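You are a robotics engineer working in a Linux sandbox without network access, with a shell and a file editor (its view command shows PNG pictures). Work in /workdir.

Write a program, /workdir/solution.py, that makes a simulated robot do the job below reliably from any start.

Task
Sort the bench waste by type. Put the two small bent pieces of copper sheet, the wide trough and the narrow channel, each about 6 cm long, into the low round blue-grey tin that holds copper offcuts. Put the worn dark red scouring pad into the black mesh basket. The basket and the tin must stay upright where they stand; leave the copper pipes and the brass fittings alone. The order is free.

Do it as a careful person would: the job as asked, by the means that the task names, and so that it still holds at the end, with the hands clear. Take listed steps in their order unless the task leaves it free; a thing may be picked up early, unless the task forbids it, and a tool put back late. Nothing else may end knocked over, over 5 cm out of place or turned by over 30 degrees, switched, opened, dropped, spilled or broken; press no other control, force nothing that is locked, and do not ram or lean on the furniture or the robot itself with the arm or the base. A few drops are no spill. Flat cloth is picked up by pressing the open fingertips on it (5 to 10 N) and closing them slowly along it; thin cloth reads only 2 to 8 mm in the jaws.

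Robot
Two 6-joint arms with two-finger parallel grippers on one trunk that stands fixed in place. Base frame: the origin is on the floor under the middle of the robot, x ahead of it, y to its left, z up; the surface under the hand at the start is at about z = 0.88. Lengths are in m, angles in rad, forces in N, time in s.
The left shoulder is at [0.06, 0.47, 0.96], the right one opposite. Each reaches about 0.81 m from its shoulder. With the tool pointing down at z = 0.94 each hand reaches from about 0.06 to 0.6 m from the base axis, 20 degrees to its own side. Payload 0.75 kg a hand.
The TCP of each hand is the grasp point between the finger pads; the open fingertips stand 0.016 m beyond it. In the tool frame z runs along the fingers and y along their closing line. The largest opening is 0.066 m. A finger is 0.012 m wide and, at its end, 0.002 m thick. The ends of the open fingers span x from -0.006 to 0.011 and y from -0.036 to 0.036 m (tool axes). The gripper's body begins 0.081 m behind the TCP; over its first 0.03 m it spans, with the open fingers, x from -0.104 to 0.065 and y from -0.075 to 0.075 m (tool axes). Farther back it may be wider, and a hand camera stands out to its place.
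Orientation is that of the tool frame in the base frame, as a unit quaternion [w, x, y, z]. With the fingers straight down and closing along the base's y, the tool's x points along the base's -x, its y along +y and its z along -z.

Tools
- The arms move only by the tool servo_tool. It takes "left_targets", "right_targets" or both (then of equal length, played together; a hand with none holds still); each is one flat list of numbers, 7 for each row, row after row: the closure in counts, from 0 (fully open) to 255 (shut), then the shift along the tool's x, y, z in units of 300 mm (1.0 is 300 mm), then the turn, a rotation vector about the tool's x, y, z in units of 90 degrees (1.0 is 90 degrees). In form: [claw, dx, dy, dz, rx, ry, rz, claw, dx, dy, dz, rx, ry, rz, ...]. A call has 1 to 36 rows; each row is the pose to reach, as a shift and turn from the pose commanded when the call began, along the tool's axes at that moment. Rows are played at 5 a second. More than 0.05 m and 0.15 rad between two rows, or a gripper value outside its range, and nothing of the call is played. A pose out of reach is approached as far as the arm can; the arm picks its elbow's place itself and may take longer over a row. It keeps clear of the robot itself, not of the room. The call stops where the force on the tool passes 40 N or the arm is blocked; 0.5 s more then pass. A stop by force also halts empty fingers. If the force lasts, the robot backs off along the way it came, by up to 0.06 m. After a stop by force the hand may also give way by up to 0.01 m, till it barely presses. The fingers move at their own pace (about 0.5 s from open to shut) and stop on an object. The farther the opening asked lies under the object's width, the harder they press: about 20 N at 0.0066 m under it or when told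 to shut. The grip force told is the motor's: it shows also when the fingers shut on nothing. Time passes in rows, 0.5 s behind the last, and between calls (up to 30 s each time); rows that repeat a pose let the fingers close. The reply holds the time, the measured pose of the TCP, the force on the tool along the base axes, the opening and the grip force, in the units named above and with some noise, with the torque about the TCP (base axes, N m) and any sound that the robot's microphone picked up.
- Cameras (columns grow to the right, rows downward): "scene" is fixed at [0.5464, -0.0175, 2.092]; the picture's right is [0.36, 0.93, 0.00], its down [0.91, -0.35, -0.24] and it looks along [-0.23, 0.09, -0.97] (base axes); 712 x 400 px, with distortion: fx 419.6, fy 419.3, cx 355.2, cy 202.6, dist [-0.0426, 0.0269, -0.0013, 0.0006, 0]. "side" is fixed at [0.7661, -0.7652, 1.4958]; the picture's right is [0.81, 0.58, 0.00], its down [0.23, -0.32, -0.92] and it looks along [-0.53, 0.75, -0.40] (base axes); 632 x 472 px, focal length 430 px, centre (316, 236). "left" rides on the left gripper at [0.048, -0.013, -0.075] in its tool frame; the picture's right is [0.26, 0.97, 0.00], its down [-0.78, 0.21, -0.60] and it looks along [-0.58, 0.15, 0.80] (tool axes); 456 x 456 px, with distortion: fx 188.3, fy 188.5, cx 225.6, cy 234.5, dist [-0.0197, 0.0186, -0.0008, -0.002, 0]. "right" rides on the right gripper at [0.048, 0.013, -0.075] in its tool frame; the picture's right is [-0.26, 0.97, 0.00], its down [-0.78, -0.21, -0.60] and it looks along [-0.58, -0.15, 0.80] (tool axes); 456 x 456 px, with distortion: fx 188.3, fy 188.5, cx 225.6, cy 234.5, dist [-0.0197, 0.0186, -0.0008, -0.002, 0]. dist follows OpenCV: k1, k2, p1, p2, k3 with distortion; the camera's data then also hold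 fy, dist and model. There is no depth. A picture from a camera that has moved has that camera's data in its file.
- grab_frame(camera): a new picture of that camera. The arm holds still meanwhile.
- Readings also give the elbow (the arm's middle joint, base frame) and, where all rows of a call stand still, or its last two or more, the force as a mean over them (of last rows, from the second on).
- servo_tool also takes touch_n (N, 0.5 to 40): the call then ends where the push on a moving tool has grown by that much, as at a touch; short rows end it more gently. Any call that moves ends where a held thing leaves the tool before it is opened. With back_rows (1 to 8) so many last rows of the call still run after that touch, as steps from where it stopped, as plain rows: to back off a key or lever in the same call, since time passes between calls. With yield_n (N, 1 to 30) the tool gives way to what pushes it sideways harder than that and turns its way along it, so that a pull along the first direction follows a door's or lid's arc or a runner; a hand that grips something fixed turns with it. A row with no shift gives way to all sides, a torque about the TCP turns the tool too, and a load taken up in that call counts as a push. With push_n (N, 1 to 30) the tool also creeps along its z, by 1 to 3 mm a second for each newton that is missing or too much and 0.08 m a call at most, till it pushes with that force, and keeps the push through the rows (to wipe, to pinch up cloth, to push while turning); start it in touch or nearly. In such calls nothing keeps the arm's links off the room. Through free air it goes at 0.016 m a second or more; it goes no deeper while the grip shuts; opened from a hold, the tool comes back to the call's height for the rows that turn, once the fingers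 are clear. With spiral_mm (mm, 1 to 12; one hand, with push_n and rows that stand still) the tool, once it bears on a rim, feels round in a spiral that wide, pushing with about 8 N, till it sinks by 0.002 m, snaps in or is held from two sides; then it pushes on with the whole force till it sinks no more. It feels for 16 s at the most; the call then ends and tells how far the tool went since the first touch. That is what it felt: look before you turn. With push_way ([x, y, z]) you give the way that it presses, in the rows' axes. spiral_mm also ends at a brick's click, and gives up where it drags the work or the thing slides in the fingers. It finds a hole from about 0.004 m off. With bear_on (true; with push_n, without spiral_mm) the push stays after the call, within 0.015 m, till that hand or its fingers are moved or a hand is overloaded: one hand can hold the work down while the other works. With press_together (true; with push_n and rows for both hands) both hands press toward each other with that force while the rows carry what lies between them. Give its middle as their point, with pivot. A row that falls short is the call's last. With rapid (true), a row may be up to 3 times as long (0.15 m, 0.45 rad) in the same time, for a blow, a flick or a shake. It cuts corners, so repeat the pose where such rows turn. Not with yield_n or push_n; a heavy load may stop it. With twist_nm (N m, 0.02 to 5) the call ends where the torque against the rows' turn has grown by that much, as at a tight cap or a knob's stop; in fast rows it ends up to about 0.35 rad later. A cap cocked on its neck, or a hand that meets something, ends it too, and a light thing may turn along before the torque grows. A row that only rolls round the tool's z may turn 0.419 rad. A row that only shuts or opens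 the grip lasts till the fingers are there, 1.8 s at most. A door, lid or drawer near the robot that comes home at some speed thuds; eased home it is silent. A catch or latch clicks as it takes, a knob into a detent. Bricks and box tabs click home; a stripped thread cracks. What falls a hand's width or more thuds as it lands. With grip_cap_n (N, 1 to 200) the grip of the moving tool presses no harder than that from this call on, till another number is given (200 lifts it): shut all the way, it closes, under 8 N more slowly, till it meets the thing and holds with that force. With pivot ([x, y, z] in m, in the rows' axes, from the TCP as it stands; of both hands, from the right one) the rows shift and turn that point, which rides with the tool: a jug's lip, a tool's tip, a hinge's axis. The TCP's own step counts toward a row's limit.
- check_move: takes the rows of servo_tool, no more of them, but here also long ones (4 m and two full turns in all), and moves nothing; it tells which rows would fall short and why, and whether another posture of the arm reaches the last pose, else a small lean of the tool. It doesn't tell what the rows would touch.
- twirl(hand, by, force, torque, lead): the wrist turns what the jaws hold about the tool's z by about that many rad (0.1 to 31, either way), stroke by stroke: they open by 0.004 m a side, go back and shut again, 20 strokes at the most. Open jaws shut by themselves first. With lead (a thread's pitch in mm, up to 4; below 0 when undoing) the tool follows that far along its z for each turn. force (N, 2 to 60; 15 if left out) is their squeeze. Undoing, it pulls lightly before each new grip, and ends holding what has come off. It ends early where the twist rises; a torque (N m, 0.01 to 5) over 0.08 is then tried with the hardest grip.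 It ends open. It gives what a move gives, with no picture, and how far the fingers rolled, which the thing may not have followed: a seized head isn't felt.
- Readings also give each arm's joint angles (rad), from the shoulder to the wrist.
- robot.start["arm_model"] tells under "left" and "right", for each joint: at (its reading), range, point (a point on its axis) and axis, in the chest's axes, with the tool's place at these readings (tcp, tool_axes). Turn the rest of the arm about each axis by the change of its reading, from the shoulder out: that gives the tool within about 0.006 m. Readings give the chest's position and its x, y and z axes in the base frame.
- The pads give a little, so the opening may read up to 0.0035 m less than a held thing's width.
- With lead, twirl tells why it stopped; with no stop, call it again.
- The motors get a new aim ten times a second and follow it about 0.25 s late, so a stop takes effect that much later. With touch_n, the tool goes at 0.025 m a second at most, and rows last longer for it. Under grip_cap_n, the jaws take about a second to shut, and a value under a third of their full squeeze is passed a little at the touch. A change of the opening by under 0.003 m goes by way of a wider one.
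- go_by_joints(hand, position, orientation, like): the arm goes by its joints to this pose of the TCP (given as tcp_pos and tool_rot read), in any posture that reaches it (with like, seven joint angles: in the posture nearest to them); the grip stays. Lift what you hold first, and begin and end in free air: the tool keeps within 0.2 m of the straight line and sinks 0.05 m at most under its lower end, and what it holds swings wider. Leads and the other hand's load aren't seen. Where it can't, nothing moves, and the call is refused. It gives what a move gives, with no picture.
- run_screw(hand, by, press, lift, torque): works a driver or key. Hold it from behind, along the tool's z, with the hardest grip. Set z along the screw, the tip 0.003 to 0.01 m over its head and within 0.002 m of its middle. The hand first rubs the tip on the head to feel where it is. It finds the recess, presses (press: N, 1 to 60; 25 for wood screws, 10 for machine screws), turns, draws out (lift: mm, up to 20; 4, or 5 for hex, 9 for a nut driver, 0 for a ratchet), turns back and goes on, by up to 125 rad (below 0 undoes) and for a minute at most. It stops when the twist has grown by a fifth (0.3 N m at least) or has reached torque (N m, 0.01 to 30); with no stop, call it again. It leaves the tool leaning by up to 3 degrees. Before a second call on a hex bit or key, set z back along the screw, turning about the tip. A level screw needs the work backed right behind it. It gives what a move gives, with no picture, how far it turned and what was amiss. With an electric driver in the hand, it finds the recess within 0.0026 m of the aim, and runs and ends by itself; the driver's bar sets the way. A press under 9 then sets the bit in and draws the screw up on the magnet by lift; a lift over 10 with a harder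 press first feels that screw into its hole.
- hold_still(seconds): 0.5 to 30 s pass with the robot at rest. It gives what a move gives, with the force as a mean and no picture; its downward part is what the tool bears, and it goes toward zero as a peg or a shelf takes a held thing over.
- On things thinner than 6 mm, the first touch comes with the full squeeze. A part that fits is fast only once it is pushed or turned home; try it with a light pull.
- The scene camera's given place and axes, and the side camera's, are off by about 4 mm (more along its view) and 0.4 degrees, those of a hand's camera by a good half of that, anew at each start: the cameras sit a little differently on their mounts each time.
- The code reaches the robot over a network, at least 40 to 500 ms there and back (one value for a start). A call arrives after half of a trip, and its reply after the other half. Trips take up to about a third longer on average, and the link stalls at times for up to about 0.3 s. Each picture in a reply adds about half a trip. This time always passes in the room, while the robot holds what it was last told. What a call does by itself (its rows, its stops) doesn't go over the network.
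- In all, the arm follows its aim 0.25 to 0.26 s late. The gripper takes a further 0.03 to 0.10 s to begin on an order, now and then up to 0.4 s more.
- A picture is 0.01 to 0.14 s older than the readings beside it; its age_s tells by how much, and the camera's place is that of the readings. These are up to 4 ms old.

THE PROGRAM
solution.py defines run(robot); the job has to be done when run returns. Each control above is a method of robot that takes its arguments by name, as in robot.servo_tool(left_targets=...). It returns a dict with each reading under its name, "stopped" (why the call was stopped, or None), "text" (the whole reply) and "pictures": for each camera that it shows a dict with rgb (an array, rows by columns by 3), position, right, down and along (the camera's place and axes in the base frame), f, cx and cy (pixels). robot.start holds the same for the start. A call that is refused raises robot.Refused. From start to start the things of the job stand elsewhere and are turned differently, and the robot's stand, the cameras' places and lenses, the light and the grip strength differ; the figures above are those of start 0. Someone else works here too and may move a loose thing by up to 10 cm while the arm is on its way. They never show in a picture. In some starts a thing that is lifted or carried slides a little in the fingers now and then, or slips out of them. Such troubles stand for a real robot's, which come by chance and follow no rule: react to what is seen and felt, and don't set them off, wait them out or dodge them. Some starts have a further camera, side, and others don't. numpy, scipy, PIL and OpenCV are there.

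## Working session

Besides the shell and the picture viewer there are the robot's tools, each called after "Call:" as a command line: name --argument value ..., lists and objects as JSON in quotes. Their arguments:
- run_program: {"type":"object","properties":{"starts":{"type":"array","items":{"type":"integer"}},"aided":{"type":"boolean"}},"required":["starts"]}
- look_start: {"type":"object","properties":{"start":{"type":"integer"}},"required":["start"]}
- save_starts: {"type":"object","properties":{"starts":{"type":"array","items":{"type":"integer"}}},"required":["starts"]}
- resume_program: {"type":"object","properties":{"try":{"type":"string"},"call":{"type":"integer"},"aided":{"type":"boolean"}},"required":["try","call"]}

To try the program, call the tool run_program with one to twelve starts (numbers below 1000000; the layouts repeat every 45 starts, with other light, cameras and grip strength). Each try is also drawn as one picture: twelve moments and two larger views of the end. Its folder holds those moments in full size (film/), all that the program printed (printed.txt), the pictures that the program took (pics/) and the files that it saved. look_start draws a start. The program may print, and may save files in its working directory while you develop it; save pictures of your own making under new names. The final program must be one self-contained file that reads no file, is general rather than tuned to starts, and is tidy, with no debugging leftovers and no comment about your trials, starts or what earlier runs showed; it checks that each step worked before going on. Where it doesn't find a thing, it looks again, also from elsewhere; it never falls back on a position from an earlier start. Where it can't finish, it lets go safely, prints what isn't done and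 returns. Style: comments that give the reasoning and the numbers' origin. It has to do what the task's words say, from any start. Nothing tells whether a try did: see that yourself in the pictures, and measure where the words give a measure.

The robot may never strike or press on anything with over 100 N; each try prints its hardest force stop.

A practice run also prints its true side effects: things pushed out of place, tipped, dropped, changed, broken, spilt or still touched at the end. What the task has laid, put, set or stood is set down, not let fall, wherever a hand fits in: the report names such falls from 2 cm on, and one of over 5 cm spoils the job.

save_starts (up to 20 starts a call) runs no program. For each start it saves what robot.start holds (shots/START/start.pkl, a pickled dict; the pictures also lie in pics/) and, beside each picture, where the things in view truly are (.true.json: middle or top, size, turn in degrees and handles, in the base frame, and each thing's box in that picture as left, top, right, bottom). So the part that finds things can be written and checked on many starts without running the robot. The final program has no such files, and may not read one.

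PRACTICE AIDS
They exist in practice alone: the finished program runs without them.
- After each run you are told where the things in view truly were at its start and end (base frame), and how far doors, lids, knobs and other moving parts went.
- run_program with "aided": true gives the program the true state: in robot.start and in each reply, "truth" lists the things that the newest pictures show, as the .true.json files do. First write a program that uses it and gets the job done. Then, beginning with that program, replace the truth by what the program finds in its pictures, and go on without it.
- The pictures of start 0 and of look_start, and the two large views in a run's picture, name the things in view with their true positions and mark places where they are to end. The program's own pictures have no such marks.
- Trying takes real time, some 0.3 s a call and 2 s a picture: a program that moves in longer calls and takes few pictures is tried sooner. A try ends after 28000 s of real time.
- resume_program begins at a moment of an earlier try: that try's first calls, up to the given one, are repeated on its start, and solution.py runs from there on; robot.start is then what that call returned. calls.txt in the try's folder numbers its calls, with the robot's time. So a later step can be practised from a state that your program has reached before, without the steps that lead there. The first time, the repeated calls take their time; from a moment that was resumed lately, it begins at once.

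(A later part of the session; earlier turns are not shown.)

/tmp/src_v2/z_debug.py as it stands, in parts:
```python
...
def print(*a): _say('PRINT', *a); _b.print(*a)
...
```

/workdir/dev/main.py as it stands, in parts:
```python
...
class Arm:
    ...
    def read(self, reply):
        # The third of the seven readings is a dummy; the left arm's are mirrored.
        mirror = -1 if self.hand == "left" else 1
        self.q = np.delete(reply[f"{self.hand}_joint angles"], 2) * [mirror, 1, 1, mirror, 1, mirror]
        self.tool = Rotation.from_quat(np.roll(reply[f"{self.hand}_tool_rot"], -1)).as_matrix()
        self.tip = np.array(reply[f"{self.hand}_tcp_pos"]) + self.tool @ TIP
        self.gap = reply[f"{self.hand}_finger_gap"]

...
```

Call:
run_program --starts '[7,8,10,18,20,27]' --aided true

```text
start 7: the program ran to its end; ended at 186 s after 111 calls; force stops 0; side effects: none; picture: runs/023_start7/film.png
truly, at the start (base frame, m): copper trough middle [0.526, -0.034, 0.884], turned 5.0 degrees; scrap tin middle [0.252, -0.241, 0.903], turned 126.0 degrees; copper channel middle [0.556, -0.131, 0.884], turned 84.0 degrees; scouring pad middle [0.399, -0.067, 0.886]; waste paper basket middle [0.381, 0.228, 1.025], turned 28.0 degrees; wire brush middle [0.26, 0.57, 0.9], turned -88.0 degrees; copper boiler plate middle [0.499, 0.51, 0.883], turned -90.0 degrees; pipe offcut middle [0.238, -0.251, 0.887], turned 126.0 degrees; pipe offcut middle [0.251, -0.241, 0.887], turned 126.0 degrees; pipe offcut middle [0.265, -0.231, 0.887], turned 126.0 degrees; union nut on the bent pipe middle [0.525, -0.314, 0.885], turned -90.0 degrees; steel parts tray middle [0.54, -0.61, 0.891], turned 0.0 degrees; union nut on the gauge pipe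 middle [0.483, -0.256, 0.886], turned -89.0 degrees; steel cab side middle [0.497, 0.68, 0.881], turned -90.0 degrees; timer dial middle [0.621, 0.536, 0.918], turned to 0.0 degrees (shut 0.0, open 120.0); bent copper pipe middle [0.56, -0.333, 0.887], turned -90.0 degrees
truly, at the end (base frame, m): copper trough middle [0.246, -0.244, 0.893], turned -5.0 degrees; scrap tin middle [0.252, -0.241, 0.903], turned 127.0 degrees; copper channel middle [0.252, -0.258, 0.911], turned 76.0 degrees; scouring pad middle [0.352, 0.259, 0.89]; waste paper basket middle [0.381, 0.228, 1.025], turned 28.0 degrees; wire brush middle [0.26, 0.57, 0.9], turned -88.0 degrees; copper boiler plate middle [0.499, 0.51, 0.883], turned -90.0 degrees; steel cab side middle [0.497, 0.68, 0.881], turned -90.0 degrees; pen middle [0.3, -0.83, 0.885], turned -85.0 degrees; vice jaw middle [0.214, 0.9, 0.948], slid to 0.0 (shut 0.0, open 0.08); index card middle [0.385, -0.815, 0.88], turned -87.0 degrees; steel parts tray middle [0.54, -0.61, 0.891], turned 0.0 degrees
truly, parts that move: timer dial turns from 0 (shut) to 120 (open) degrees: 0 at the start, 0 to 0 on the way, 0 at the end; vice jaw slides from 0 (shut) to 80 (open) mm: 0 at the start, 0 to 0 on the way, 0 at the end; pump lever turns from 0 (shut) to 30 (open) degrees: -0 at the start, -0 to -0 on the way, -0 at the end; bath lid turns from 0 (shut) to 105 (open) degrees: -0 at the start, -0 to -0 on the way, -0 at the end; valve adjuster turns from -180 (shut) to 180 (open) degrees: 0 at the start, 0 to 0 on the way, -0 at the end; valve adjuster turns from -180 (shut) to 180 (open) degrees: 0 at the start, 0 to 0 on the way, 0 at the end; valve adjuster turns from -180 (shut) to 180 (open) degrees: -0 at the start,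 -0 to -0 on the way, -0 at the end; valve spindle slides from 0 (shut) to 2 (open) mm: -0 at the start, -0 to -0 on the way, -0 at the end
Carrying the channel: stopped in row 4 (right hand): the held thing left the tool; the commanded pose is now the measured one.
Looking again: the channel is not in the hand.
All sorted.

start 8: the program ran to its end; ended at 262 s after 127 calls; force stops 0; side effects: none; picture: runs/023_start8/film.png
truly, at the start (base frame, m): copper trough middle [0.472, -0.089, 0.884], turned 20.0 degrees; scrap tin middle [0.294, -0.379, 0.903], turned -46.0 degrees; copper channel middle [0.471, -0.183, 0.884], turned -160.0 degrees; scouring pad middle [0.346, -0.036, 0.886]; waste paper basket middle [0.365, 0.226, 1.025], turned -174.0 degrees; wire brush middle [0.26, 0.52, 0.9], turned -88.0 degrees; pipe offcut middle [0.283, -0.391, 0.887], turned -46.0 degrees; pipe offcut middle [0.295, -0.379, 0.887], turned -46.0 degrees; pipe offcut middle [0.307, -0.367, 0.887], turned -46.0 degrees; copper boiler plate middle [0.499, 0.46, 0.883], turned -90.0 degrees; union nut on the bent pipe middle [0.525, -0.364, 0.885], turned -90.0 degrees; steel cab side middle [0.497, 0.63, 0.881], turned -90.0 degrees; pressure gauge middle [0.552, -0.317, 0.89], turned -89.0 degrees; bent copper pipe middle [0.56, -0.383, 0.887], turned -90.0 degrees; thick copper pipe middle [0.544, -0.295, 0.887], turned -90.0 degrees; timer dial middle [0.621, 0.486, 0.918], turned to 0.0 degrees (shut 0.0, open 120.0)
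truly, at the end (base frame, m): copper trough middle [0.286, -0.368, 0.894], turned -21.0 degrees; scrap tin middle [0.295, -0.377, 0.903], turned -49.0 degrees; copper channel middle [0.297, -0.382, 0.891], turned -155.0 degrees; scouring pad middle [0.34, 0.256, 0.89]; waste paper basket middle [0.365, 0.226, 1.025], turned -173.0 degrees; wire brush middle [0.26, 0.52, 0.9], turned -88.0 degrees; steel cab side middle [0.497, 0.63, 0.881], turned -90.0 degrees; copper boiler plate middle [0.499, 0.46, 0.883], turned -90.0 degrees; steel parts tray middle [0.54, -0.66, 0.891], turned 0.0 degrees
truly, parts that move: timer dial turns from 0 (shut) to 120 (open) degrees: 0 at the start, 0 to 0 on the way, 0 at the end; vice jaw slides from 0 (shut) to 80 (open) mm: 0 at the start, 0 to 0 on the way, 0 at the end; start button slides from 0 (shut) to 3 (open) mm: -0 at the start, -0 to -0 on the way, -0 at the end; bath lid turns from 0 (shut) to 105 (open) degrees: -0 at the start, -0 to -0 on the way, -0 at the end; vice screw bar turns from 0 (shut) to 200 (open) degrees: 0 at the start, 0 to 0 on the way, 0 at the end; valve adjuster turns from -180 (shut) to 180 (open) degrees: 0 at the start, 0 to 0 on the way, 0 at the end
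Carrying the trough: stopped in row 8 (right hand): the held thing left the tool; the commanded pose is now the measured one.
Not done: 1 of the copper pieces not in the tin.

start 10: the program ran to its end; ended at 166 s after 92 calls; force stops 0; side effects: none; picture: runs/023_start10/film.png
truly, at the start (base frame, m): copper trough middle [0.482, 0.053, 0.884], turned -2.0 degrees; scrap tin middle [0.305, -0.219, 0.903], turned 104.0 degrees; copper channel middle [0.509, -0.052, 0.884], turned -111.0 degrees; scouring pad middle [0.365, 0.031, 0.886]; waste paper basket middle [0.39, 0.279, 1.025], turned -107.0 degrees; wire brush middle [0.26, 0.62, 0.9], turned -88.0 degrees; copper boiler plate middle [0.499, 0.56, 0.883], turned -90.0 degrees; pipe offcut middle [0.288, -0.223, 0.887], turned 104.0 degrees; pipe offcut middle [0.304, -0.219, 0.887], turned 104.0 degrees; steel parts tray middle [0.54, -0.56, 0.891], turned 0.0 degrees; pipe offcut middle [0.321, -0.215, 0.887], turned 104.0 degrees; union nut on the bent pipe middle [0.525, -0.264, 0.885], turned -90.0 degrees; pen middle [0.3, -0.78, 0.885], turned -85.0 degrees; index card middle [0.385, -0.765, 0.88], turned -87.0 degrees; timer dial middle [0.621, 0.586, 0.918], turned to 0.0 degrees (shut 0.0, open 120.0); union nut on the gauge pipe middle [0.483, -0.206, 0.886], turned -89.0 degrees
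truly, at the end (base frame, m): copper trough middle [0.298, -0.22, 0.896], turned -9.0 degrees; scrap tin middle [0.305, -0.219, 0.903], turned 104.0 degrees; copper channel middle [0.313, -0.227, 0.892], turned -131.0 degrees; scouring pad middle [0.353, 0.308, 0.89]; waste paper basket middle [0.39, 0.279, 1.025], turned -107.0 degrees; wire brush middle [0.26, 0.62, 0.9], turned -88.0 degrees; pen middle [0.3, -0.78, 0.885], turned -85.0 degrees; copper boiler plate middle [0.499, 0.56, 0.883], turned -90.0 degrees; index card middle [0.385, -0.765, 0.88], turned -87.0 degrees; pump lever middle [0.584, -0.78, 1.033], turned to -0.0 degrees (shut 0.0, open 30.0); steel cab side middle [0.497, 0.73, 0.881], turned -90.0 degrees; steel parts tray middle [0.54, -0.56, 0.891], turned 0.0 degrees
truly, parts that move: timer dial turns from 0 (shut) to 120 (open) degrees: 0 at the start, 0 to 0 on the way, 0 at the end; pump lever turns from 0 (shut) to 30 (open) degrees: -0 at the start, -0 to -0 on the way, -0 at the end; valve adjuster turns from -180 (shut) to 180 (open) degrees: 0 at the start, 0 to 0 on the way, -0 at the end; valve adjuster turns from -180 (shut) to 180 (open) degrees: 0 at the start, 0 to 0 on the way, 0 at the end; valve adjuster turns from -180 (shut) to 180 (open) degrees: -0 at the start, -0 to -0 on the way, -0 at the end; valve spindle slides from 0 (shut) to 2 (open) mm: -0 at the start, -0 to -0 on the way, -0 at the end; valve lever turns from 0 (shut) to 60 (open) degrees: -0 at the start, -0 to -0 on the way, -0 at the end
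All sorted.

start 18: the program ran to its end; ended at 290 s after 163 calls; force stops 0; side effects: none; picture: runs/023_start18/film.png
truly, at the start (base frame, m): copper trough middle [0.589, -0.14, 0.884], turned 86.0 degrees; scrap tin middle [0.374, -0.277, 0.903], turned 151.0 degrees; copper channel middle [0.566, -0.065, 0.884], turned -71.0 degrees; scouring pad middle [0.493, -0.092, 0.886]; waste paper basket middle [0.498, 0.16, 1.025], turned -6.0 degrees; wire brush middle [0.36, 0.52, 0.9], turned -88.0 degrees; pipe offcut middle [0.365, -0.292, 0.887], turned 151.0 degrees; pipe offcut middle [0.373, -0.277, 0.887], turned 151.0 degrees; pipe offcut middle [0.382, -0.262, 0.887], turned 151.0 degrees; copper boiler plate middle [0.599, 0.46, 0.883], turned -90.0 degrees; union nut on the gauge pipe middle [0.583, -0.306, 0.886], turned -89.0 degrees; steel cab side middle [0.597, 0.63, 0.881], turned -90.0 degrees; vice jaw middle [0.314, 0.85, 0.948], slid to 0.0 (shut 0.0, open 0.08); union nut on the bent pipe middle [0.625, -0.364, 0.885], turned -90.0 degrees; vice screw bar middle [0.235, 0.85, 0.926], turned to 0.0 degrees (shut 0.0, open 200.0)
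truly, at the end (base frame, m): copper trough middle [0.371, -0.278, 0.889], turned 114.0 degrees; scrap tin middle [0.373, -0.278, 0.903], turned 151.0 degrees; copper channel middle [0.367, -0.285, 0.897], turned -106.0 degrees; scouring pad middle [0.493, 0.198, 0.89]; waste paper basket middle [0.498, 0.16, 1.025], turned -6.0 degrees; wire brush middle [0.36, 0.52, 0.9], turned -88.0 degrees; vice screw bar middle [0.235, 0.85, 0.926], turned to 0.0 degrees (shut 0.0, open 200.0)
truly, parts that move: vice jaw slides from 0 (shut) to 80 (open) mm: 0 at the start, 0 to 0 on the way, 0 at the end; vice screw bar turns from 0 (shut) to 200 (open) degrees: 0 at the start, 0 to 0 on the way, 0 at the end; valve adjuster turns from -180 (shut) to 180 (open) degrees: 0 at the start, 0 to 0 on the way, 0 at the end; valve adjuster turns from -180 (shut) to 180 (open) degrees: -0 at the start, -0 to -0 on the way, -0 at the end; valve adjuster turns from -180 (shut) to 180 (open) degrees: 0 at the start, 0 to 0 on the way, 0 at the end; bath lid turns from 0 (shut) to 105 (open) degrees: -0 at the start, -0 to -0 on the way, -0 at the end; valve lever turns from 0 (shut) to 60 (open) degrees: -0 at the start, -0 to -0 on the way, -0 at the end
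All sorted.

start 20: the program ran to its end; ended at 166 s after 88 calls; force stops 0; side effects: none; picture: runs/023_start20/film.png
truly, at the start (base frame, m): copper trough middle [0.605, -0.165, 0.884], turned -87.0 degrees; scrap tin middle [0.346, -0.278, 0.903], turned -134.0 degrees; copper channel middle [0.526, -0.165, 0.884], turned 147.0 degrees; scouring pad middle [0.387, -0.141, 0.886]; waste paper basket middle [0.49, 0.126, 1.025], turned -169.0 degrees; wire brush middle [0.31, 0.47, 0.9], turned -88.0 degrees; pipe offcut middle [0.358, -0.29, 0.887], turned -134.0 degrees; pipe offcut middle [0.346, -0.279, 0.887], turned -134.0 degrees; pipe offcut middle [0.334, -0.267, 0.887], turned -134.0 degrees; copper boiler plate middle [0.549, 0.41, 0.883], turned -90.0 degrees; union nut on the gauge pipe middle [0.533, -0.356, 0.886], turned -89.0 degrees; steel cab side middle [0.547, 0.58, 0.881], turned -90.0 degrees; union nut on the bent pipe middle [0.575, -0.414, 0.885], turned -90.0 degrees; vice jaw middle [0.264, 0.8, 0.948], slid to 0.0 (shut 0.0, open 0.08); pressure gauge middle [0.602, -0.367, 0.89], turned -89.0 degrees; thick copper pipe middle [0.594, -0.345, 0.887], turned -90.0 degrees
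truly, at the end (base frame, m): copper trough middle [0.342, -0.282, 0.895], turned -72.0 degrees; scrap tin middle [0.346, -0.278, 0.903], turned -134.0 degrees; copper channel middle [0.34, -0.273, 0.899], turned 168.0 degrees; scouring pad middle [0.449, 0.152, 0.89]; waste paper basket middle [0.49, 0.126, 1.025], turned -169.0 degrees; wire brush middle [0.31, 0.47, 0.9], turned -88.0 degrees; vice jaw middle [0.264, 0.8, 0.948], slid to 0.0 (shut 0.0, open 0.08); vice screw bar middle [0.185, 0.8, 0.926], turned to 0.0 degrees (shut 0.0, open 200.0); steel cab side middle [0.547, 0.58, 0.881], turned -90.0 degrees
truly, parts that move: vice jaw slides from 0 (shut) to 80 (open) mm: 0 at the start, 0 to 0 on the way, 0 at the end; vice screw bar turns from 0 (shut) to 200 (open) degrees: 0 at the start, 0 to 0 on the way, 0 at the end; timer dial turns from 0 (shut) to 120 (open) degrees: 0 at the start, 0 to 0 on the way, 0 at the end; valve adjuster turns from -180 (shut) to 180 (open) degrees: 0 at the start, 0 to 0 on the way, 0 at the end; valve adjuster turns from -180 (shut) to 180 (open) degrees: -0 at the start, -0 to -0 on the way, -0 at the end; valve adjuster turns from -180 (shut) to 180 (open) degrees: 0 at the start, 0 to 0 on the way, -0 at the end; bath lid turns from 0 (shut) to 105 (open) degrees: -0 at the start, -0 to -0 on the way, -0 at the end
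All sorted.

start 27: the program ran to its end; ended at 221 s after 112 calls; force stops 0; side effects: none; picture: runs/023_start27/film.png
truly, at the start (base frame, m): copper trough middle [0.513, -0.1, 0.884], turned 157.0 degrees; scrap tin middle [0.292, -0.388, 0.903], turned 135.0 degrees; copper channel middle [0.467, -0.19, 0.884], turned 145.0 degrees; scouring pad middle [0.272, -0.197, 0.886]; waste paper basket middle [0.318, 0.108, 1.025], turned -168.0 degrees; wire brush middle [0.26, 0.42, 0.9], turned -88.0 degrees; pipe offcut middle [0.279, -0.4, 0.887], turned 135.0 degrees; pipe offcut middle [0.291, -0.388, 0.887], turned 135.0 degrees; pipe offcut middle [0.303, -0.376, 0.887], turned 135.0 degrees; union nut on the gauge pipe middle [0.483, -0.406, 0.886], turned -89.0 degrees; steel cab side middle [0.497, 0.53, 0.881], turned -90.0 degrees; union nut on the bent pipe middle [0.525, -0.464, 0.885], turned -90.0 degrees; copper boiler plate middle [0.499, 0.36, 0.883], turned -90.0 degrees; vice jaw middle [0.214, 0.75, 0.948], slid to 0.0 (shut 0.0, open 0.08); pressure gauge middle [0.552, -0.417, 0.89], turned -89.0 degrees; thick copper pipe middle [0.544, -0.395, 0.887], turned -90.0 degrees
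truly, at the end (base frame, m): copper trough middle [0.302, -0.391, 0.893], turned -177.0 degrees; scrap tin middle [0.292, -0.388, 0.903], turned 135.0 degrees; copper channel middle [0.296, -0.394, 0.895], turned 52.0 degrees; scouring pad middle [0.333, 0.099, 0.89]; waste paper basket middle [0.318, 0.108, 1.025], turned -168.0 degrees; vice jaw middle [0.214, 0.75, 0.948], slid to 0.0 (shut 0.0, open 0.08); wire brush middle [0.26, 0.42, 0.9], turned -88.0 degrees; vice screw bar middle [0.135, 0.75, 0.926], turned to 0.0 degrees (shut 0.0, open 200.0); steel cab side middle [0.497, 0.53, 0.881], turned -90.0 degrees; union nut on the bent pipe middle [0.525, -0.464, 0.885], turned -90.0 degrees
truly, parts that move: vice jaw slides from 0 (shut) to 80 (open) mm: 0 at the start, 0 to 0 on the way, 0 at the end; vice screw bar turns from 0 (shut) to 200 (open) degrees: 0 at the start, 0 to 0 on the way, 0 at the end; valve adjuster turns from -180 (shut) to 180 (open) degrees: 0 at the start, 0 to 0 on the way, -0 at the end; valve adjuster turns from -180 (shut) to 180 (open) degrees: 0 at the start, 0 to 0 on the way, 0 at the end; valve adjuster turns from -180 (shut) to 180 (open) degrees: -0 at the start, -0 to -0 on the way, -0 at the end; timer dial turns from 0 (shut) to 120 (open) degrees: 0 at the start, 0 to 0 on the way, 0 at the end; bath lid turns from 0 (shut) to 105 (open) degrees: -0 at the start, -0 to -0 on the way, -0 at the end
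All sorted.
```

```bash
cd /workdir/dev; cat > lg.sh <<'E'
#!/bin/sh
# lg.sh RUNDIR [from] [to]
awk -v a=${2:-0} -v b=${3:-9999} '$1+0>=a && $1+0<=b' /workdir/runs/$1/log.txt | grep -v -e route -e 'pads \[\]' -e find_basket -e '== survey' -e find_tin -e 'pic scene' -e ' go \[[^]]* 1\.[12]' | sed 's/ tin \[[^]]*\]//; s/ basket \[[^]]*\]//; s/ dq \[[^]]*\]//; s/ q\[[^]]*\]//; s/; the commanded.*//; s/ pad \[[^]]*\]//; s/  */ /g' | cut -c1-140
E
for s in 7 8 10 18 20 27; do echo $s $(awk '/== carry pad/{f=1} f&&/ l (jaws|go)/&&(g||/jaws/){g=1;for(i=1;i<NF;i++)if($i=="g")printf "%s ",$(i+1)} /== survey/{f=0;g=0}' ../runs/023_start$s/log.txt); done; sh lg.sh 023_start7 75 | head -90
```

```text
7 0.0084 0.0084 0.0083 0.0083 0.0083 0.0078 0.0248 0.0248 0.0297
8 0.0077 0.0037 0.0037 0.0037 0.0037 0.0037 0.0248 0.0248 0.0299 0.0299
10 0.0074 0.0054 0.0051 0.0051 0.0051 0.0051 0.025 0.025 0.0298
18 0.0075 0.0074 0.0074 0.0074 0.0075 0.0074 0.0248 0.0248 0.0298 0.0298
20 0.0081 0.0049 0.0049 0.0049 0.0049 0.0049 0.0252 0.0252 0.0297 0.0297
27 0.0079 0.0078 0.0078 0.0078 0.0078 0.0078 0.0281 0.0257 0.0306 0.0306
 82.4 r go [ 0.517 -0.048 0.967] err [-1. 3. -3.] F [-14. -12. -2.] g 0.051 
 82.4 pic right call 41 trough [0.526, -0.034, 0.884] channel [0.556, -0.131, 0.884]
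 82.4 pieces [trough(0.5210 -0.0355 a60 s0.94), channel(0.5105 -0.0100 a160 s0.15)] 1.1s
 82.4 plan_grip Touch(right c0.07 tilt37 hd70 d0.536 gap0.054) 
 85.2 r go [ 0.523 -0.031 0.912] err [-2. -3. -7.] F [-12. -8. 1.] g 0.0538 
 85.2 pic right call 43 trough [0.526, -0.034, 0.884] channel [0.556, -0.131, 0.884]
 85.2 pieces [trough(0.5270 -0.0370 a60 s0.89), channel(0.5165 -0.0115 a160 s0.17)] 1.1s
 85.2 plan_grip Touch(right c0.07 tilt37 hd70 d0.540 gap0.054) 
 87.7 r go [ 0.532 -0.029 0.907] err [ 2. 2. 10.] F [-4. -3. 4.] g 0.0538 
 94.1 r land [ 0.532 -0.031 0.891] low 0.872 906.9 903.6 896.6 893.0 892.7 891.0 890.9 890.8 890.8 F [ 3. 2. 10.]
 96.5 r jaws [ 0.532 -0.03 0.891] F [-7. -5. 5.] g 0.0006 30.0
 98.1 r go [ 0.536 -0.03 0.955] err [ 1. -2. -0.] F [ 6. 4. -6.] g 0.0006 
 98.1 pic right call 55 trough [0.542, -0.034, 0.95] channel [0.556, -0.131, 0.884]
 98.1 in_hand [True, -0.014] 
 98.1 == put_in_tin
101.2 r go [ 0.259 -0.219 0.969] err [ 2. -0. -1.] F [10. 11. 0.] g 0.0006 
101.2 pic right call 57 trough [0.267, -0.23, 0.967] channel [0.556, -0.131, 0.884]
101.2 tin_below [[ 0.243 -0.24 0.88 ], 0.852] 
101.2 in_hand [True, -0.012] 
103.3 r go [ 0.232 -0.234 0.938] err [-2. 0. 2.] F [ 1. -0. 6.] g 0.0006 
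106.6 r land [ 0.231 -0.235 0.92 ] low 0.921 937.9 932.7 928.4 924.2 919.5 F [-2. -1. 5.]
108.0 r jaws [ 0.231 -0.235 0.918] F [1. 2. 5.] g 0.0127 0.2
110.0 r go [ 0.232 -0.233 0.988] err [ 1. 1. -0.] F [ 3. 1. -7.] g 0.0127 
113.8 pieces [channel(0.5475 -0.1200 a100 s0.83), channel(0.5600 -0.1000 a30 s0.18)] 
113.8 plan_grip Touch(right c0.07 tilt37 hd-270 d0.547 gap0.054) 
113.8 == carry channel(0.5475 -0.1200 a100 s0.83) Touch(right c0.07 tilt37 hd-270 d0.547 gap0.054)
120.7 r go [ 0.562 -0.154 0.968] err [ 7. -5. -1.] F [-19. -8. -3.] g 0.0539 
120.7 pic right call 68 trough [0.245, -0.244, 0.894] channel [0.556, -0.131, 0.884]
120.7 pieces [channel(0.5505 -0.1200 a90 s0.96), channel(0.5670 -0.1425 a160 s0.23)] 1.0s
120.7 plan_grip Touch(right c0.06 tilt37 hd90 d0.550 gap0.051) 
123.3 r go [ 0.554 -0.112 0.92 ] err [0. 1. 2.] F [3. 0. 6.] g 0.051 
123.3 pic right call 70 trough [0.245, -0.244, 0.894] channel [0.565, -0.067, 0.884]
123.3 pieces [channel(0.5640 -0.0825 a115 s0.47), channel(0.5505 -0.0915 a30 s0.23)] 1.1s
123.3 plan_grip Touch(right c0.34 tilt44 hd85 d0.556 gap0.062) 
126.0 r go [ 0.57 -0.131 0.97 ] err [ 0. -2. -0.] F [ 3. 1. -8.] g 0.0619 
126.0 pic right call 72 trough [0.245, -0.244, 0.894] channel [0.567, -0.053, 0.884]
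126.0 pieces [channel(0.5655 -0.0435 a115 s0.63), channel(0.5550 -0.0585 a40 s0.23)] 1.1s
126.0 plan_grip Touch(right c0.62 tilt44 hd75 d0.557 gap0.066) 
128.3 r go [ 0.559 -0.09 0.969] err [-2. -1. -2.] F [19. 11. 0.] g 0.0658 
128.3 pic right call 74 trough [0.245, -0.244, 0.894] channel [0.567, -0.053, 0.884]
128.3 pieces [channel(0.5610 -0.0450 a100 s0.96), channel(0.5730 -0.0225 a35 s0.23)] 1.1s
128.3 plan_grip Touch(right c0.23 tilt44 hd80 d0.562 gap0.057) 
131.0 r go [ 0.567 -0.034 0.921] err [3. 2. 2.] F [-15. -8. 2.] g 0.0568 
131.0 pic right call 76 trough [0.245, -0.244, 0.894] channel [0.567, -0.053, 0.884]
131.0 pieces [channel(0.5640 -0.0405 a95 s0.90), channel(0.5475 -0.0315 a35 s0.26)] 1.0s
131.0 plan_grip Touch(right c0.26 tilt44 hd80 d0.565 gap0.057) 
133.6 r go [ 0.564 -0.034 0.896] err [-2. 1. -1.] F [-21. -12. -1.] g 0.0568 
137.6 r land [ 0.565 -0.034 0.894] low 0.872 896.3 895.9 894.5 894.3 894.2 894.1 F [11. 6. 8.]
139.6 r jaws [ 0.564 -0.034 0.893] F [-15. -9. 4.] g 0.0149 27.5
141.0 STOP call 84 stopped in row 4 (right hand): the held thing left the tool
141.0 r go [ 0.567 -0.034 0.928] err [ -1. -1. -27.] F [-16. -9. -1.] g 0.0 
141.0 PRINT Carrying the channel: stopped in row 4 (right hand): the held thing left the tool
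142.4 r go [ 0.567 -0.034 0.958] err [-0. -0. 3.] F [15. 8. -4.] g 0.0 
142.4 pic right call 86 trough [0.245, -0.244, 0.894] channel [0.565, -0.054, 0.884]
142.4 in_hand [False, 0.000] 
142.4 PRINT Looking again: the channel is not in the hand.
147.9 pieces [channel(0.5575 -0.0425 a90 s0.82), channel(0.5400 -0.0500 a160 s0.17)] 1.2s
147.9 plan_grip Touch(right c0.20 tilt50 hd80 d0.548 gap0.054) 
147.9 == carry channel(0.5575 -0.0425 a90 s0.82) Touch(right c0.20 tilt50 hd80 d0.548 gap0.054)
155.3 r go [ 0.559 -0.105 0.971] err [ 1. -3. -1.] F [-18. -10. -2.] g 0.054 
155.3 pic right call 90 trough [0.245, -0.244, 0.894] channel [0.565, -0.054, 0.884]
155.3 pieces [channel(0.5635 -0.0425 a80 s0.95), channel(0.5470 -0.0455 a140 s0.22)] 1.1s
155.3 plan_grip Touch(right c0.17 tilt50 hd70 d0.535 gap0.054) 
158.3 r go [ 0.567 -0.036 0.914] err [-2. -2. -6.] F [ 3. -0. 5.] g 0.054 
158.3 pic right call 92 trough [0.245, -0.244, 0.894] channel [0.565, -0.054, 0.884]
158.3 pieces [channel(0.5710 -0.0395 a75 s0.85), channel(0.5590 -0.0230 a20 s0.25)] 
158.3 plan_grip Touch(right c0.18 tilt50 hd70 d0.540 gap0.054) 
160.6 r go [ 0.575 -0.032 0.903] err [1. 3. 5.] F [-16. -10. 2.] g 0.054 
164.7 r land [ 0.574 -0.031 0.895] low 0.873 902.7 899.3 895.1 894.6 894.6 894.6 F [-3. -2. 4.]
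167.0 r jaws [ 0.574 -0.031 0.895] F [-3. -2. 5.] g 0.0131 30.5
168.4 r go [ 0.578 -0.03 0.96 ] err [ 1. -1. 5.] F [19. 10. -2.] g 0.0121 
168.4 == put_in_tin
171.6 r go [ 0.248 -0.216 0.965] err [-2. -1. -5.] F [ 9. 11. -1.] g 0.0121 
171.6 pic right call 102 trough [0.245, -0.244, 0.894] channel [0.252, -0.237, 0.979]
171.6 tin_below [[ 0.243 -0.242 0.88 ], 0.734] 
171.6 in_hand [True, 0.001] 
174.0 r go [ 0.245 -0.242 0.933] err [2. 0. 1.] F [-0. 1. 6.] g 0.0121 
177.2 r land [ 0.244 -0.244 0.917] low 0.917 933.1 928.6 924.4 920.5 916.6 F [-2. -3. 4.]
178.8 r jaws [ 0.244 -0.244 0.915] F [-5. -7. -2.] g 0.0241 0.0
180.8 r go [ 0.245 -0.244 0.985] err [2. 0. 1.] F [ 1. 1. -8.] g 0.0241 
185.9 pieces [channel(0.2450 -0.2800 a100 s0.07), trough(0.6600 -0.1125 a160 s0.00)] 1.1s
185.9 PRINT All sorted.
185.9 real 271 cpu 23
```

```bash
cd /workdir/dev; sh lg.sh 023_start8 70 | cut -c1-120| head -90
```

```text
 73.3 l go [0.36 0.224 0.985] err [0. 0. 0.] F [ 2. -3. 7.] g 0.0037 
 75.2 l jaws [0.36 0.224 0.982] F [ 3. -1. 4.] g 0.0248 0.1
 80.1 l go [0.367 0.218 1.301] err [-0. 1. 1.] F [ -8. 8. -18.] g 0.0248 
 86.0 pieces [trough(0.4775 -0.1025 a90 s0.80), channel(0.4750 -0.1975 a40 s0.74)] 1.2s
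 86.0 plan_grip Touch(right c0.01 tilt12 hd-270 d0.547 gap0.051) 
 86.0 == carry trough(0.4775 -0.1025 a90 s0.80) Touch(right c0.01 tilt12 hd-270 d0.547 gap0.051)
 94.1 r go [ 0.482 -0.095 0.966] err [ 0. 2. -1.] F [-18. -14. -6.] g 0.0511 
 94.1 pic right call 41 trough [0.472, -0.089, 0.884] channel [0.471, -0.183, 0.884]
 94.1 pieces [trough(0.4775 -0.0950 a85 s0.93), trough(0.4985 -0.1055 a0 s0.15)] 1.1s
 94.1 plan_grip Touch(right c0.01 tilt12 hd85 d0.549 gap0.051) 
 97.2 r go [ 0.481 -0.09 0.914] err [-0. 0. -2.] F [-15. -13. -1.] g 0.0511 
 97.2 pic right call 43 trough [0.472, -0.089, 0.884] channel [0.471, -0.183, 0.884]
 97.2 pieces [trough(0.4775 -0.0935 a85 s0.91), trough(0.4565 -0.0830 a0 s0.14)] 1.3s
 97.2 plan_grip Touch(right c0.01 tilt12 hd85 d0.549 gap0.051) 
100.7 r go [ 0.478 -0.092 0.896] err [-1. -0. 2.] F [-13. -10. -1.] g 0.0511 
109.7 r land [ 0.477 -0.093 0.88 ] low 0.869 896.4 892.6 889.6 884.7 882.1 880.3 880.3 880.3 880.4 F [-20. -16. 2.]
111.8 r jaws [ 0.478 -0.092 0.88 ] F [-6. -5. 6.] g 0.0259 32.1
113.3 r jaws [ 0.478 -0.092 0.88 ] F [-5. -5. 6.] g 0.0335 0.0
118.9 r ease 880.0 879.9 880.1 880.7 881.2 882.0
121.0 r jaws [ 0.478 -0.091 0.885] F [-3. -1. 0.] g 0.0 32.7
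122.7 r go [ 0.483 -0.088 0.951] err [ 1. 0. -5.] F [ 3. 1. -8.] g 0.0 
122.7 pic right call 62 trough [0.493, -0.088, 0.952] channel [0.471, -0.183, 0.884]
122.7 in_hand [True, -0.017] 
122.7 == put_in_tin
126.4 r go [ 0.309 -0.387 0.973] err [ 1. -1. 3.] F [12. 5. 1.] g 0.0 
126.4 pic right call 64 trough [0.314, -0.394, 0.97] channel [0.471, -0.183, 0.884]
126.4 tin_below [[ 0.297 -0.386 0.88 ], 0.878] 
126.4 in_hand [True, -0.015] 
129.4 STOP call 65 stopped in row 8 (right hand): the held thing left the tool
129.4 r go [ 0.286 -0.378 0.942] err [-2. -0. 17.] F [-4. -2. -8.] g 0.0 
129.4 PRINT Carrying the trough: stopped in row 8 (right hand): the held thing left the tool
129.4 pic right call 66 trough [0.294, -0.385, 0.894] channel [0.471, -0.183, 0.884]
129.4 in_hand [True, -0.006] 
129.4 == put_in_tin
131.3 r go [ 0.31 -0.373 0.978] err [3. 1. 8.] F [-10. -2. -6.] g 0.0 
131.3 pic right call 68 trough [0.294, -0.385, 0.894] channel [0.471, -0.183, 0.884]
131.3 tin_below [[ 0.297 -0.386 0.88 ], 0.956] 
131.3 in_hand [False, -0.004] 
134.6 r go [ 0.295 -0.384 0.924] err [-1. -1. -1.] F [2. 1. 8.] g 0.0 
138.0 r land [ 0.292 -0.385 0.911] low 0.910 924.3 919.3 914.1 910.8 F [ 2. -1. 8.]
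139.9 r jaws [ 0.291 -0.385 0.91 ] F [ 1. -0. 8.] g 0.0121 0.0
142.2 r go [ 0.291 -0.385 0.978] err [-0. -0. -2.] F [ 0. 2. -10.] g 0.0121 
146.3 pieces [channel(0.4750 -0.1975 a40 s0.73), channel(0.4875 -0.2075 a100 s0.15)] 1.5s
146.3 pic side call 77 trough [0.294, -0.385, 0.894] channel [0.471, -0.183, 0.884]
146.3 pieces [channel(0.4625 -0.1875 a30 s0.80), channel(0.5725 -0.3375 a80 s0.38)] 1.1s
153.5 pic left call 79 trough [0.294, -0.385, 0.894] channel [0.471, -0.183, 0.884]
156.9 pieces [trough(0.5000 -0.2425 a40 s0.68), channel(0.5175 0.4050 a70 s0.38)] 1.1s
162.0 pic left call 82 trough [0.294, -0.385, 0.894] channel [0.471, -0.183, 0.884]
166.5 pieces [channel(0.4925 0.4075 a70 s0.36), channel(0.5125 0.4150 a60 s0.34)] 
170.5 pic right call 85 trough [0.294, -0.385, 0.894] channel [0.471, -0.183, 0.884]
173.8 pieces [channel(0.4625 -0.2050 a30 s0.79), channel(0.5775 -0.3575 a30 s0.36)] 1.3s
179.1 pic right call 88 trough [0.294, -0.385, 0.894] channel [0.471, -0.183, 0.884]
183.6 pieces [channel(0.4800 -0.1950 a40 s0.78), trough(0.2600 0.3825 a60 s0.38)] 1.0s
183.6 plan_grip Touch(right c0.00 tilt0 hd40 d0.517 gap0.051) 
183.6 == carry channel(0.4750 -0.1975 a40 s0.73) Touch(right c0.00 tilt0 hd40 d0.517 gap0.051)
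189.6 r go [ 0.479 -0.196 0.962] err [-1. -2. -3.] F [-15. -11. -3.] g 0.051 
189.6 pic right call 91 trough [0.294, -0.385, 0.894] channel [0.471, -0.183, 0.884]
189.6 pieces [channel(0.4750 -0.1900 a35 s0.93), channel(0.4840 -0.1645 a100 s0.22)] 
189.6 plan_grip Touch(right c0.00 tilt0 hd35 d0.521 gap0.051) 
192.5 r go [ 0.478 -0.186 0.915] err [-0. 2. -0.] F [-18. -14. -4.] g 0.051 
192.5 pic right call 93 trough [0.294, -0.385, 0.894] channel [0.471, -0.183, 0.884]
192.5 pieces [channel(0.4750 -0.1885 a35 s0.93), channel(0.4840 -0.1630 a100 s0.23)] 1.0s
192.5 plan_grip Touch(right c0.00 tilt0 hd35 d0.522 gap0.051) 
195.7 r go [ 0.477 -0.186 0.895] err [1. 2. 2.] F [3. 2. 7.] g 0.051 
202.3 r land [ 0.476 -0.187 0.88 ] low 0.868 894.9 888.9 884.1 880.4 880.4 880.3 880.3 F [6. 5. 9.]
204.4 r jaws [ 0.478 -0.191 0.88 ] F [5. 2. 7.] g 0.0143 30.4
206.1 r go [ 0.481 -0.185 0.957] err [-2. 2. 1.] F [18. 13. 2.] g 0.0143 
206.1 == put_in_tin
208.6 r go [ 0.312 -0.396 0.967] err [ 1. -3. -3.] F [12. 4. 1.] g 0.0141 
208.6 pic right call 104 trough [0.294, -0.385, 0.894] channel [0.308, -0.393, 0.971]
208.6 tin_below [[ 0.296 -0.387 0.88 ], 0.926] 
208.6 in_hand [True, -0.003] 
212.2 r go [ 0.296 -0.385 0.911] err [ 0. 2. -0.] F [ 2. -1. 8.] g 0.0141 
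217.7 r land [ 0.295 -0.386 0.898] low 0.896 910.8 905.6 901.2 899.4 899.0 897.8 F [-9. -4. 22.]
219.6 r jaws [ 0.293 -0.385 0.891] F [-2. -0. 10.] g 0.0261 0.0
221.9 r go [ 0.295 -0.386 0.96 ] err [ 2. -1. -1.] F [ 1. -0. -10.] g 0.0268 
225.0 pieces [trough(0.6750 -0.2425 a150 s0.00), trough(0.6750 -0.1900 a160 s0.00)] 1.5s
225.0 pic side call 115 trough [0.286, -0.368, 0.894] channel [0.297, -0.382, 0.891]
225.0 pieces [channel(0.5725 -0.3375 a80 s0.38), channel(0.4450 0.4025 a170 s0.36)] 1.1s
232.6 pic left call 117 trough [0.286, -0.368, 0.894] channel [0.297, -0.382, 0.891]
235.8 pieces [channel(0.5175 0.4050 a70 s0.38), trough(0.5225 0.4800 a130 s0.37)] 1.2s
241.1 pic left call 120 trough [0.286, -0.368, 0.894] channel [0.297, -0.382, 0.891]
245.4 pieces [trough(0.5000 0.4075 a50 s0.37), channel(0.4200 0.3925 a170 s0.33)] 
249.2 pic right call 123 trough [0.286, -0.368, 0.894] channel [0.297, -0.382, 0.891]
252.7 pieces [channel(0.5775 -0.3550 a30 s0.37), channel(0.5850 -0.3325 a100 s0.33)] 
257.5 pic right call 126 trough [0.286, -0.368, 0.894] channel [0.297, -0.382, 0.891]
261.9 pieces [trough(0.2600 0.3850 a120 s0.37), channel(0.2600 0.4275 a140 s0.35)] 1.1s
261.9 PRINT Not done: 1 of the copper pieces not in the tin.
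261.9 real 338 cpu 28
```

```bash
cd /workdir/dev; cat > dz.py <<'E'
import glob,re,sys,numpy as np
num=lambda s:np.array([float(x) for x in re.findall(r'-?\d+\.?\d*(?:e-?\d+)?',s)])
for d in sorted(sum([glob.glob('/workdir/runs/'+a+'*') for a in sys.argv[1:]],[])):
    log=open(d+'/log.txt').read()
    for m in re.finditer(r'== (carry|slide) (trough|channel|pad)(.*?)(?=== survey|\Z)',log,re.S):
        b=m[3]
        if ' land ' not in b: continue
        pre,post=b.split(' land ',1);t=re.findall(r'Touch\((\w+) c\S+ tilt(\d+) hd(-?\d+) d(\S+)',pre)[-1]
        tip=num(post.split(']')[0]);tilt=np.radians(int(t[1]));hd=np.radians(int(t[2]));h=np.array([np.cos(hd),np.sin(hd)])
        tr=re.findall(m[2]+r' \[([-\d., ]+)\]',pre);tr=num(tr[-1]) if tr else tip*np.nan
        o='%-12s %s %-7s %s tilt %2s d %s dz %5.1f  tip-truth along %5.1f lat %5.1f'%(d[14:],m[1],m[2],t[0][0],t[1],t[3],1000*(tip[2]-0.88-0.006*np.sin(tilt)),1000*(tip-tr)[:2]@h,1000*np.cross(np.append(h,0),tip-tr)[2])
        if 'put_in_tin' in post and m[2]!='pad':
            p=post.split('put_in_tin')[1];pp=p.split('tin_below')[0];tp=num(re.findall(r' go \[([^]]*)\]',pp)[-1]);c=re.findall(m[2]+r' \[([-\d., ]+)\]',pp)
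            if c:o+='  in hand dz %5.1f'%(1000*(num(c[-1])[2]-tp[2]))
        if 'left the tool' in post:o+=' LOST'
        if m[2]!='pad':print(o)
E
python3 dz.py 017 018 023
```

```text
017_start0   carry channel r tilt 22 d 0.539 dz  -1.2  tip-truth along   3.0 lat  -5.0  in hand dz -256.0
017_start0   carry trough  r tilt 44 d 0.547 dz  11.8  tip-truth along  13.0 lat -15.0 LOST
017_start0   carry trough  r tilt 30 d 0.553 dz   6.0  tip-truth along   4.5 lat  -8.3 LOST
017_start0   carry trough  r tilt 30 d 0.542 dz   5.0  tip-truth along   1.6 lat  -5.9  in hand dz -258.0
017_start1   carry trough  r tilt 50 d 0.565 dz   4.4  tip-truth along  -2.0 lat   9.0  in hand dz -262.0
017_start1   carry channel r tilt 44 d 0.561 dz  -6.2  tip-truth along  -9.8 lat   7.8  in hand dz -267.0
017_start2   slide trough  r tilt 50 d 0.548 dz   8.4  tip-truth along   8.2 lat  -2.7
017_start2   carry trough  r tilt 12 d 0.538 dz   0.8  tip-truth along  -6.4 lat   1.9  in hand dz -263.0
017_start2   slide channel r tilt 33 d 0.531 dz   6.7  tip-truth along  -1.3 lat  -0.6
017_start2   slide channel r tilt 33 d 0.530 dz   5.7  tip-truth along  -2.9 lat  -2.2
017_start2   slide channel r tilt 33 d 0.530 dz   3.7  tip-truth along  -7.6 lat  -0.6
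017_start2   slide channel r tilt 33 d 0.531 dz   5.7  tip-truth along  -4.7 lat  -1.6
017_start2   slide channel r tilt 33 d 0.531 dz   4.7  tip-truth along  -5.7 lat  -1.3
017_start2   slide channel r tilt 33 d 0.533 dz   4.7  tip-truth along  -5.0 lat  -2.6
017_start2   slide channel r tilt 33 d 0.533 dz   4.7  tip-truth along  -4.7 lat  -1.6
017_start2   slide channel r tilt 33 d 0.533 dz   4.7  tip-truth along  -3.5 lat  -1.0
017_start2   slide channel r tilt 33 d 0.534 dz   3.7  tip-truth along  -5.7 lat  -1.2
017_start2   slide channel r tilt 33 d 0.534 dz   5.7  tip-truth along  -3.8 lat  -1.9
017_start2   slide channel r tilt 33 d 0.525 dz   7.7  tip-truth along  -0.8 lat   3.5
017_start2   slide channel r tilt 33 d 0.526 dz   8.7  tip-truth along  -0.7 lat  -0.7
017_start2   slide channel r tilt 33 d 0.527 dz   8.7  tip-truth along   1.4 lat   1.5
017_start4   slide trough  l tilt 50 d 0.531 dz   8.4  tip-truth along  15.5 lat   8.5
017_start4   carry trough  r tilt  0 d 0.535 dz   1.0  tip-truth along  -4.2 lat  -2.8  in hand dz -253.0
017_start4   carry channel r tilt 44 d 0.545 dz  -3.2  tip-truth along  -5.2 lat  -7.9  in hand dz -332.0 LOST
017_start4   slide channel l tilt 20 d 0.454 dz   0.9  tip-truth along   2.6 lat  10.1
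017_start4   carry channel r tilt  0 d 0.520 dz   0.0  tip-truth along  -1.5 lat   1.7  in hand dz -247.0
017_start5   carry trough  r tilt 37 d 0.542 dz   1.4  tip-truth along  -6.8 lat  -2.1 LOST
017_start5   carry channel r tilt 37 d 0.554 dz   3.4  tip-truth along   6.1 lat  -0.6  in hand dz -252.0
017_start5   carry trough  r tilt 37 d 0.534 dz   0.4  tip-truth along  -5.7 lat  -2.1 LOST
017_start5   carry trough  r tilt 37 d 0.530 dz   0.4  tip-truth along  -7.8 lat  -4.5 LOST
017_start5   carry trough  r tilt 37 d 0.530 dz   0.4  tip-truth along  -5.7 lat  -2.1 LOST
017_start5   carry trough  r tilt 37 d 0.526 dz   0.4  tip-truth along  -8.4 lat  -1.4 LOST
017_start5   carry trough  r tilt 37 d 0.521 dz   0.4  tip-truth along  -5.8 lat   0.1 LOST
017_start5   carry trough  r tilt 30 d 0.536 dz  -1.0  tip-truth along  -9.4 lat  -0.5  in hand dz -255.0
017_start6   carry channel r tilt 12 d 0.544 dz  -0.2  tip-truth along   2.7 lat  -1.7  in hand dz -258.0
017_start6   carry trough  r tilt 22 d 0.553 dz  -1.2  tip-truth along   0.7 lat  -8.0 LOST
017_start6   carry trough  r tilt 22 d 0.537 dz  -1.2  tip-truth along   0.5 lat  -8.9 LOST
017_start6   carry trough  r tilt 12 d 0.538 dz  -0.2  tip-truth along  -0.6 lat  -5.8  in hand dz -335.0 LOST
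017_start6   carry trough  r tilt 22 d 0.538 dz  -1.2  tip-truth along -10.2 lat   1.6  in hand dz -256.0
018_start0   carry channel r tilt 22 d 0.542 dz  -1.2  tip-truth along   4.0 lat  -7.0  in hand dz   2.0
018_start0   carry trough  r tilt 44 d 0.551 dz  11.8  tip-truth along  19.0 lat -19.0
018_start0   carry trough  r tilt 30 d 0.548 dz   6.0  tip-truth along   8.8 lat  -5.9  in hand dz  -1.0
018_start13  slide trough  r tilt 50 d 0.572 dz   5.4  tip-truth along  12.9 lat  -1.7
018_start13  carry trough  r tilt 44 d 0.549 dz   1.8  tip-truth along   1.9 lat   1.2  in hand dz  -3.0
018_start13  carry channel r tilt 50 d 0.556 dz   2.4  tip-truth along   9.5 lat   3.7  in hand dz   8.0
018_start2   slide trough  r tilt 43 d 0.556 dz   2.9  tip-truth along  12.8 lat   0.5
018_start2   carry trough  r tilt 37 d 0.553 dz  -2.6  tip-truth along  -9.4 lat   1.4  in hand dz -11.0
018_start2   slide channel r tilt 50 d 0.559 dz   6.4  tip-truth along  19.7 lat  -4.5
018_start2   carry channel r tilt 12 d 0.538 dz  -0.2  tip-truth along   1.1 lat  -4.0  in hand dz   1.0
018_start5   carry trough  r tilt 37 d 0.546 dz   1.4  tip-truth along   0.8 lat  -1.8  in hand dz  -2.0
018_start5   carry channel r tilt 37 d 0.555 dz   6.4  tip-truth along  11.6 lat  -3.1 LOST
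018_start5   carry channel r tilt 37 d 0.520 dz   3.4  tip-truth along   9.0 lat  -3.0  in hand dz   6.0
018_start6   carry channel r tilt 12 d 0.543 dz   4.8  tip-truth along   4.5 lat  -5.4
018_start6   carry trough  r tilt 22 d 0.554 dz   7.8  tip-truth along   3.0 lat  -7.7 LOST
018_start6   carry trough  r tilt 30 d 0.521 dz  -2.0  tip-truth along   5.0 lat -10.9 LOST
018_start6   carry trough  r tilt 12 d 0.544 dz  -1.2  tip-truth along   0.6 lat  -6.1  in hand dz  -7.0
018_start6   carry channel r tilt 30 d 0.519 dz   3.0  tip-truth along   7.6 lat  -5.7  in hand dz -85.0
018_start6   carry channel r tilt 25 d 0.544 dz  -1.5  tip-truth along -11.3 lat   5.7  in hand dz   2.0
018_start9   carry channel r tilt 22 d 0.547 dz  -0.2  tip-truth along   5.3 lat  -1.1  in hand dz   4.0
018_start9   slide trough  r tilt 43 d 0.534 dz   0.9  tip-truth along   9.2 lat   6.7
018_start9   carry trough  r tilt 30 d 0.523 dz   1.0  tip-truth along   3.3 lat   7.1  in hand dz  -1.0
023_start10  carry channel r tilt 30 d 0.544 dz   1.0  tip-truth along   7.5 lat   3.0  in hand dz   1.0
023_start10  carry trough  r tilt 44 d 0.538 dz   1.8  tip-truth along   3.7 lat  -2.5  in hand dz  -3.0
023_start18  carry trough  r tilt 44 d 0.558 dz   3.8  tip-truth along   7.5 lat   2.7  in hand dz   1.0
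023_start18  slide channel r tilt 43 d 0.537 dz   5.9  tip-truth along  13.0 lat   0.8
023_start18  slide channel r tilt 33 d 0.554 dz   7.7  tip-truth along  11.9 lat   2.0
023_start18  slide channel r tilt 43 d 0.528 dz   4.9  tip-truth along  18.4 lat   3.6
023_start18  carry channel r tilt  0 d 0.543 dz   1.0  tip-truth along   5.1 lat  -1.7  in hand dz   3.0
023_start20  carry trough  r tilt 37 d 0.552 dz   0.4  tip-truth along  -0.8 lat   7.0  in hand dz  -4.0
023_start20  carry channel r tilt 22 d 0.529 dz   0.8  tip-truth along   2.1 lat   2.9  in hand dz   3.0
023_start27  carry trough  r tilt 22 d 0.518 dz  -1.2  tip-truth along  -5.7 lat  -1.4  in hand dz  -5.0
023_start27  carry channel r tilt  0 d 0.509 dz  -1.0  tip-truth along  -0.5 lat   1.9  in hand dz   2.0
023_start7   carry trough  r tilt 37 d 0.540 dz   7.4  tip-truth along   4.9 lat  -4.6  in hand dz  -2.0
023_start7   carry channel r tilt 44 d 0.565 dz   9.8  tip-truth along  18.4 lat   5.3 LOST
023_start7   carry channel r tilt 50 d 0.540 dz  10.4  tip-truth along  24.7 lat  -0.6  in hand dz  14.0
023_start8   carry trough  r tilt 12 d 0.549 dz  -1.2  tip-truth along  -3.5 lat  -5.3  in hand dz  -3.0 LOST
023_start8   carry channel r tilt  0 d 0.522 dz   0.0  tip-truth along   1.8 lat  -6.1  in hand dz   4.0
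```

```bash
cd /workdir/dev; sh lg.sh 023_start18 | grep -e '==' -e 'press' -e ' land' -e PRINT -e 'pic right' -e plan_slide | cut -c1-130 | tail -32
```

```text
141.6 plan_slide Touch(right c0.30 tilt43 hd63 d0.541 gap0.003 by [-0.125 -0.05 ]) 1.8s
141.6 == slide channel(0.5750 -0.0725 a120 s0.86) Touch(right c0.30 tilt43 hd63 d0.541 gap0.003 by [-0.125 -0.05 ])
150.8 pic right call 88 trough [0.372, -0.277, 0.889] channel [0.566, -0.065, 0.884]
150.8 plan_slide Touch(right c0.30 tilt43 hd64 d0.536 gap0.003 by [-0.125 -0.05 ]) 1.9s
155.1 pic right call 90 trough [0.372, -0.277, 0.889] channel [0.566, -0.065, 0.884]
155.1 plan_slide Touch(right c0.30 tilt43 hd64 d0.537 gap0.003 by [-0.1 -0.075]) 1.4s
163.1 r land [ 0.571 -0.053 0.89 ] low 0.872 898.5 892.1 890.4 890.1 889.9 889.9 F [-12. -7. 2.]
168.7 r go [ 0.483 -0.122 0.884] err [11. 7. -5.] F [15. 12. 8.] g 0.0026 press
177.3 plan_slide Touch(right c0.30 tilt33 hd38 d0.555 gap0.003 by [-0.1 -0.075]) 2.2s
177.3 == slide channel(0.5725 -0.0725 a120 s0.89) Touch(right c0.30 tilt33 hd38 d0.555 gap0.003 by [-0.1 -0.075])
187.7 pic right call 105 trough [0.372, -0.277, 0.889] channel [0.564, -0.066, 0.884]
187.7 plan_slide Touch(right c0.30 tilt33 hd39 d0.554 gap0.003 by [-0.1 -0.075]) 2.0s
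192.1 pic right call 107 trough [0.372, -0.277, 0.889] channel [0.564, -0.066, 0.884]
192.1 plan_slide Touch(right c0.30 tilt33 hd39 d0.554 gap0.003 by [-0.1 -0.075]) 3.1s
201.2 r land [ 0.572 -0.057 0.891] low 0.871 893.4 891.2 890.8 890.7 890.8 F [-1. -1. 4.]
206.6 r go [ 0.477 -0.127 0.884] err [ 6. 5. -5.] F [16. 13. 7.] g 0.0034 press
212.9 plan_slide Touch(right c0.29 tilt43 hd13 d0.527 gap0.003 by [-0.075 -0.075]) 2.6s
212.9 == slide channel(0.5625 -0.0800 a120 s0.85) Touch(right c0.29 tilt43 hd13 d0.527 gap0.003 by [-0.075 -0.075])
223.8 pic right call 120 trough [0.372, -0.277, 0.889] channel [0.553, -0.075, 0.884]
223.8 plan_slide Touch(right c0.29 tilt43 hd14 d0.527 gap0.003 by [-0.1 -0.05]) 1.9s
227.9 pic right call 122 trough [0.372, -0.277, 0.889] channel [0.553, -0.075, 0.884]
227.9 plan_slide Touch(right c0.29 tilt43 hd14 d0.528 gap0.003 by [-0.1 -0.05]) 1.5s
235.7 r land [ 0.57 -0.067 0.889] low 0.872 896.9 893.1 889.3 889.0 889.2 889.3 F [-4. -5. 3.]
241.1 r go [ 0.475 -0.111 0.89 ] err [4. 5. 1.] F [12. 11. 9.] g 0.0024 press
249.1 == carry channel(0.4625 -0.1275 a130 s0.53) Touch(right c0.00 tilt0 hd-230 d0.546 gap0.051)
258.4 pic right call 139 trough [0.372, -0.277, 0.889] channel [0.455, -0.123, 0.884]
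260.5 pic right call 141 trough [0.372, -0.277, 0.889] channel [0.455, -0.123, 0.884]
269.2 r land [ 0.453 -0.118 0.881] low 0.868 895.2 894.6 889.3 887.5 883.5 880.6 880.6 880.5 880.7 F [-5. -5. 7.]
273.2 == put_in_tin
275.5 pic right call 155 trough [0.372, -0.277, 0.889] channel [0.376, -0.271, 0.967]
280.8 r land [ 0.368 -0.28 0.898] low 0.896 910.5 904.7 902.4 897.5 F [-2. -1. 4.]
290.0 PRINT All sorted.
```

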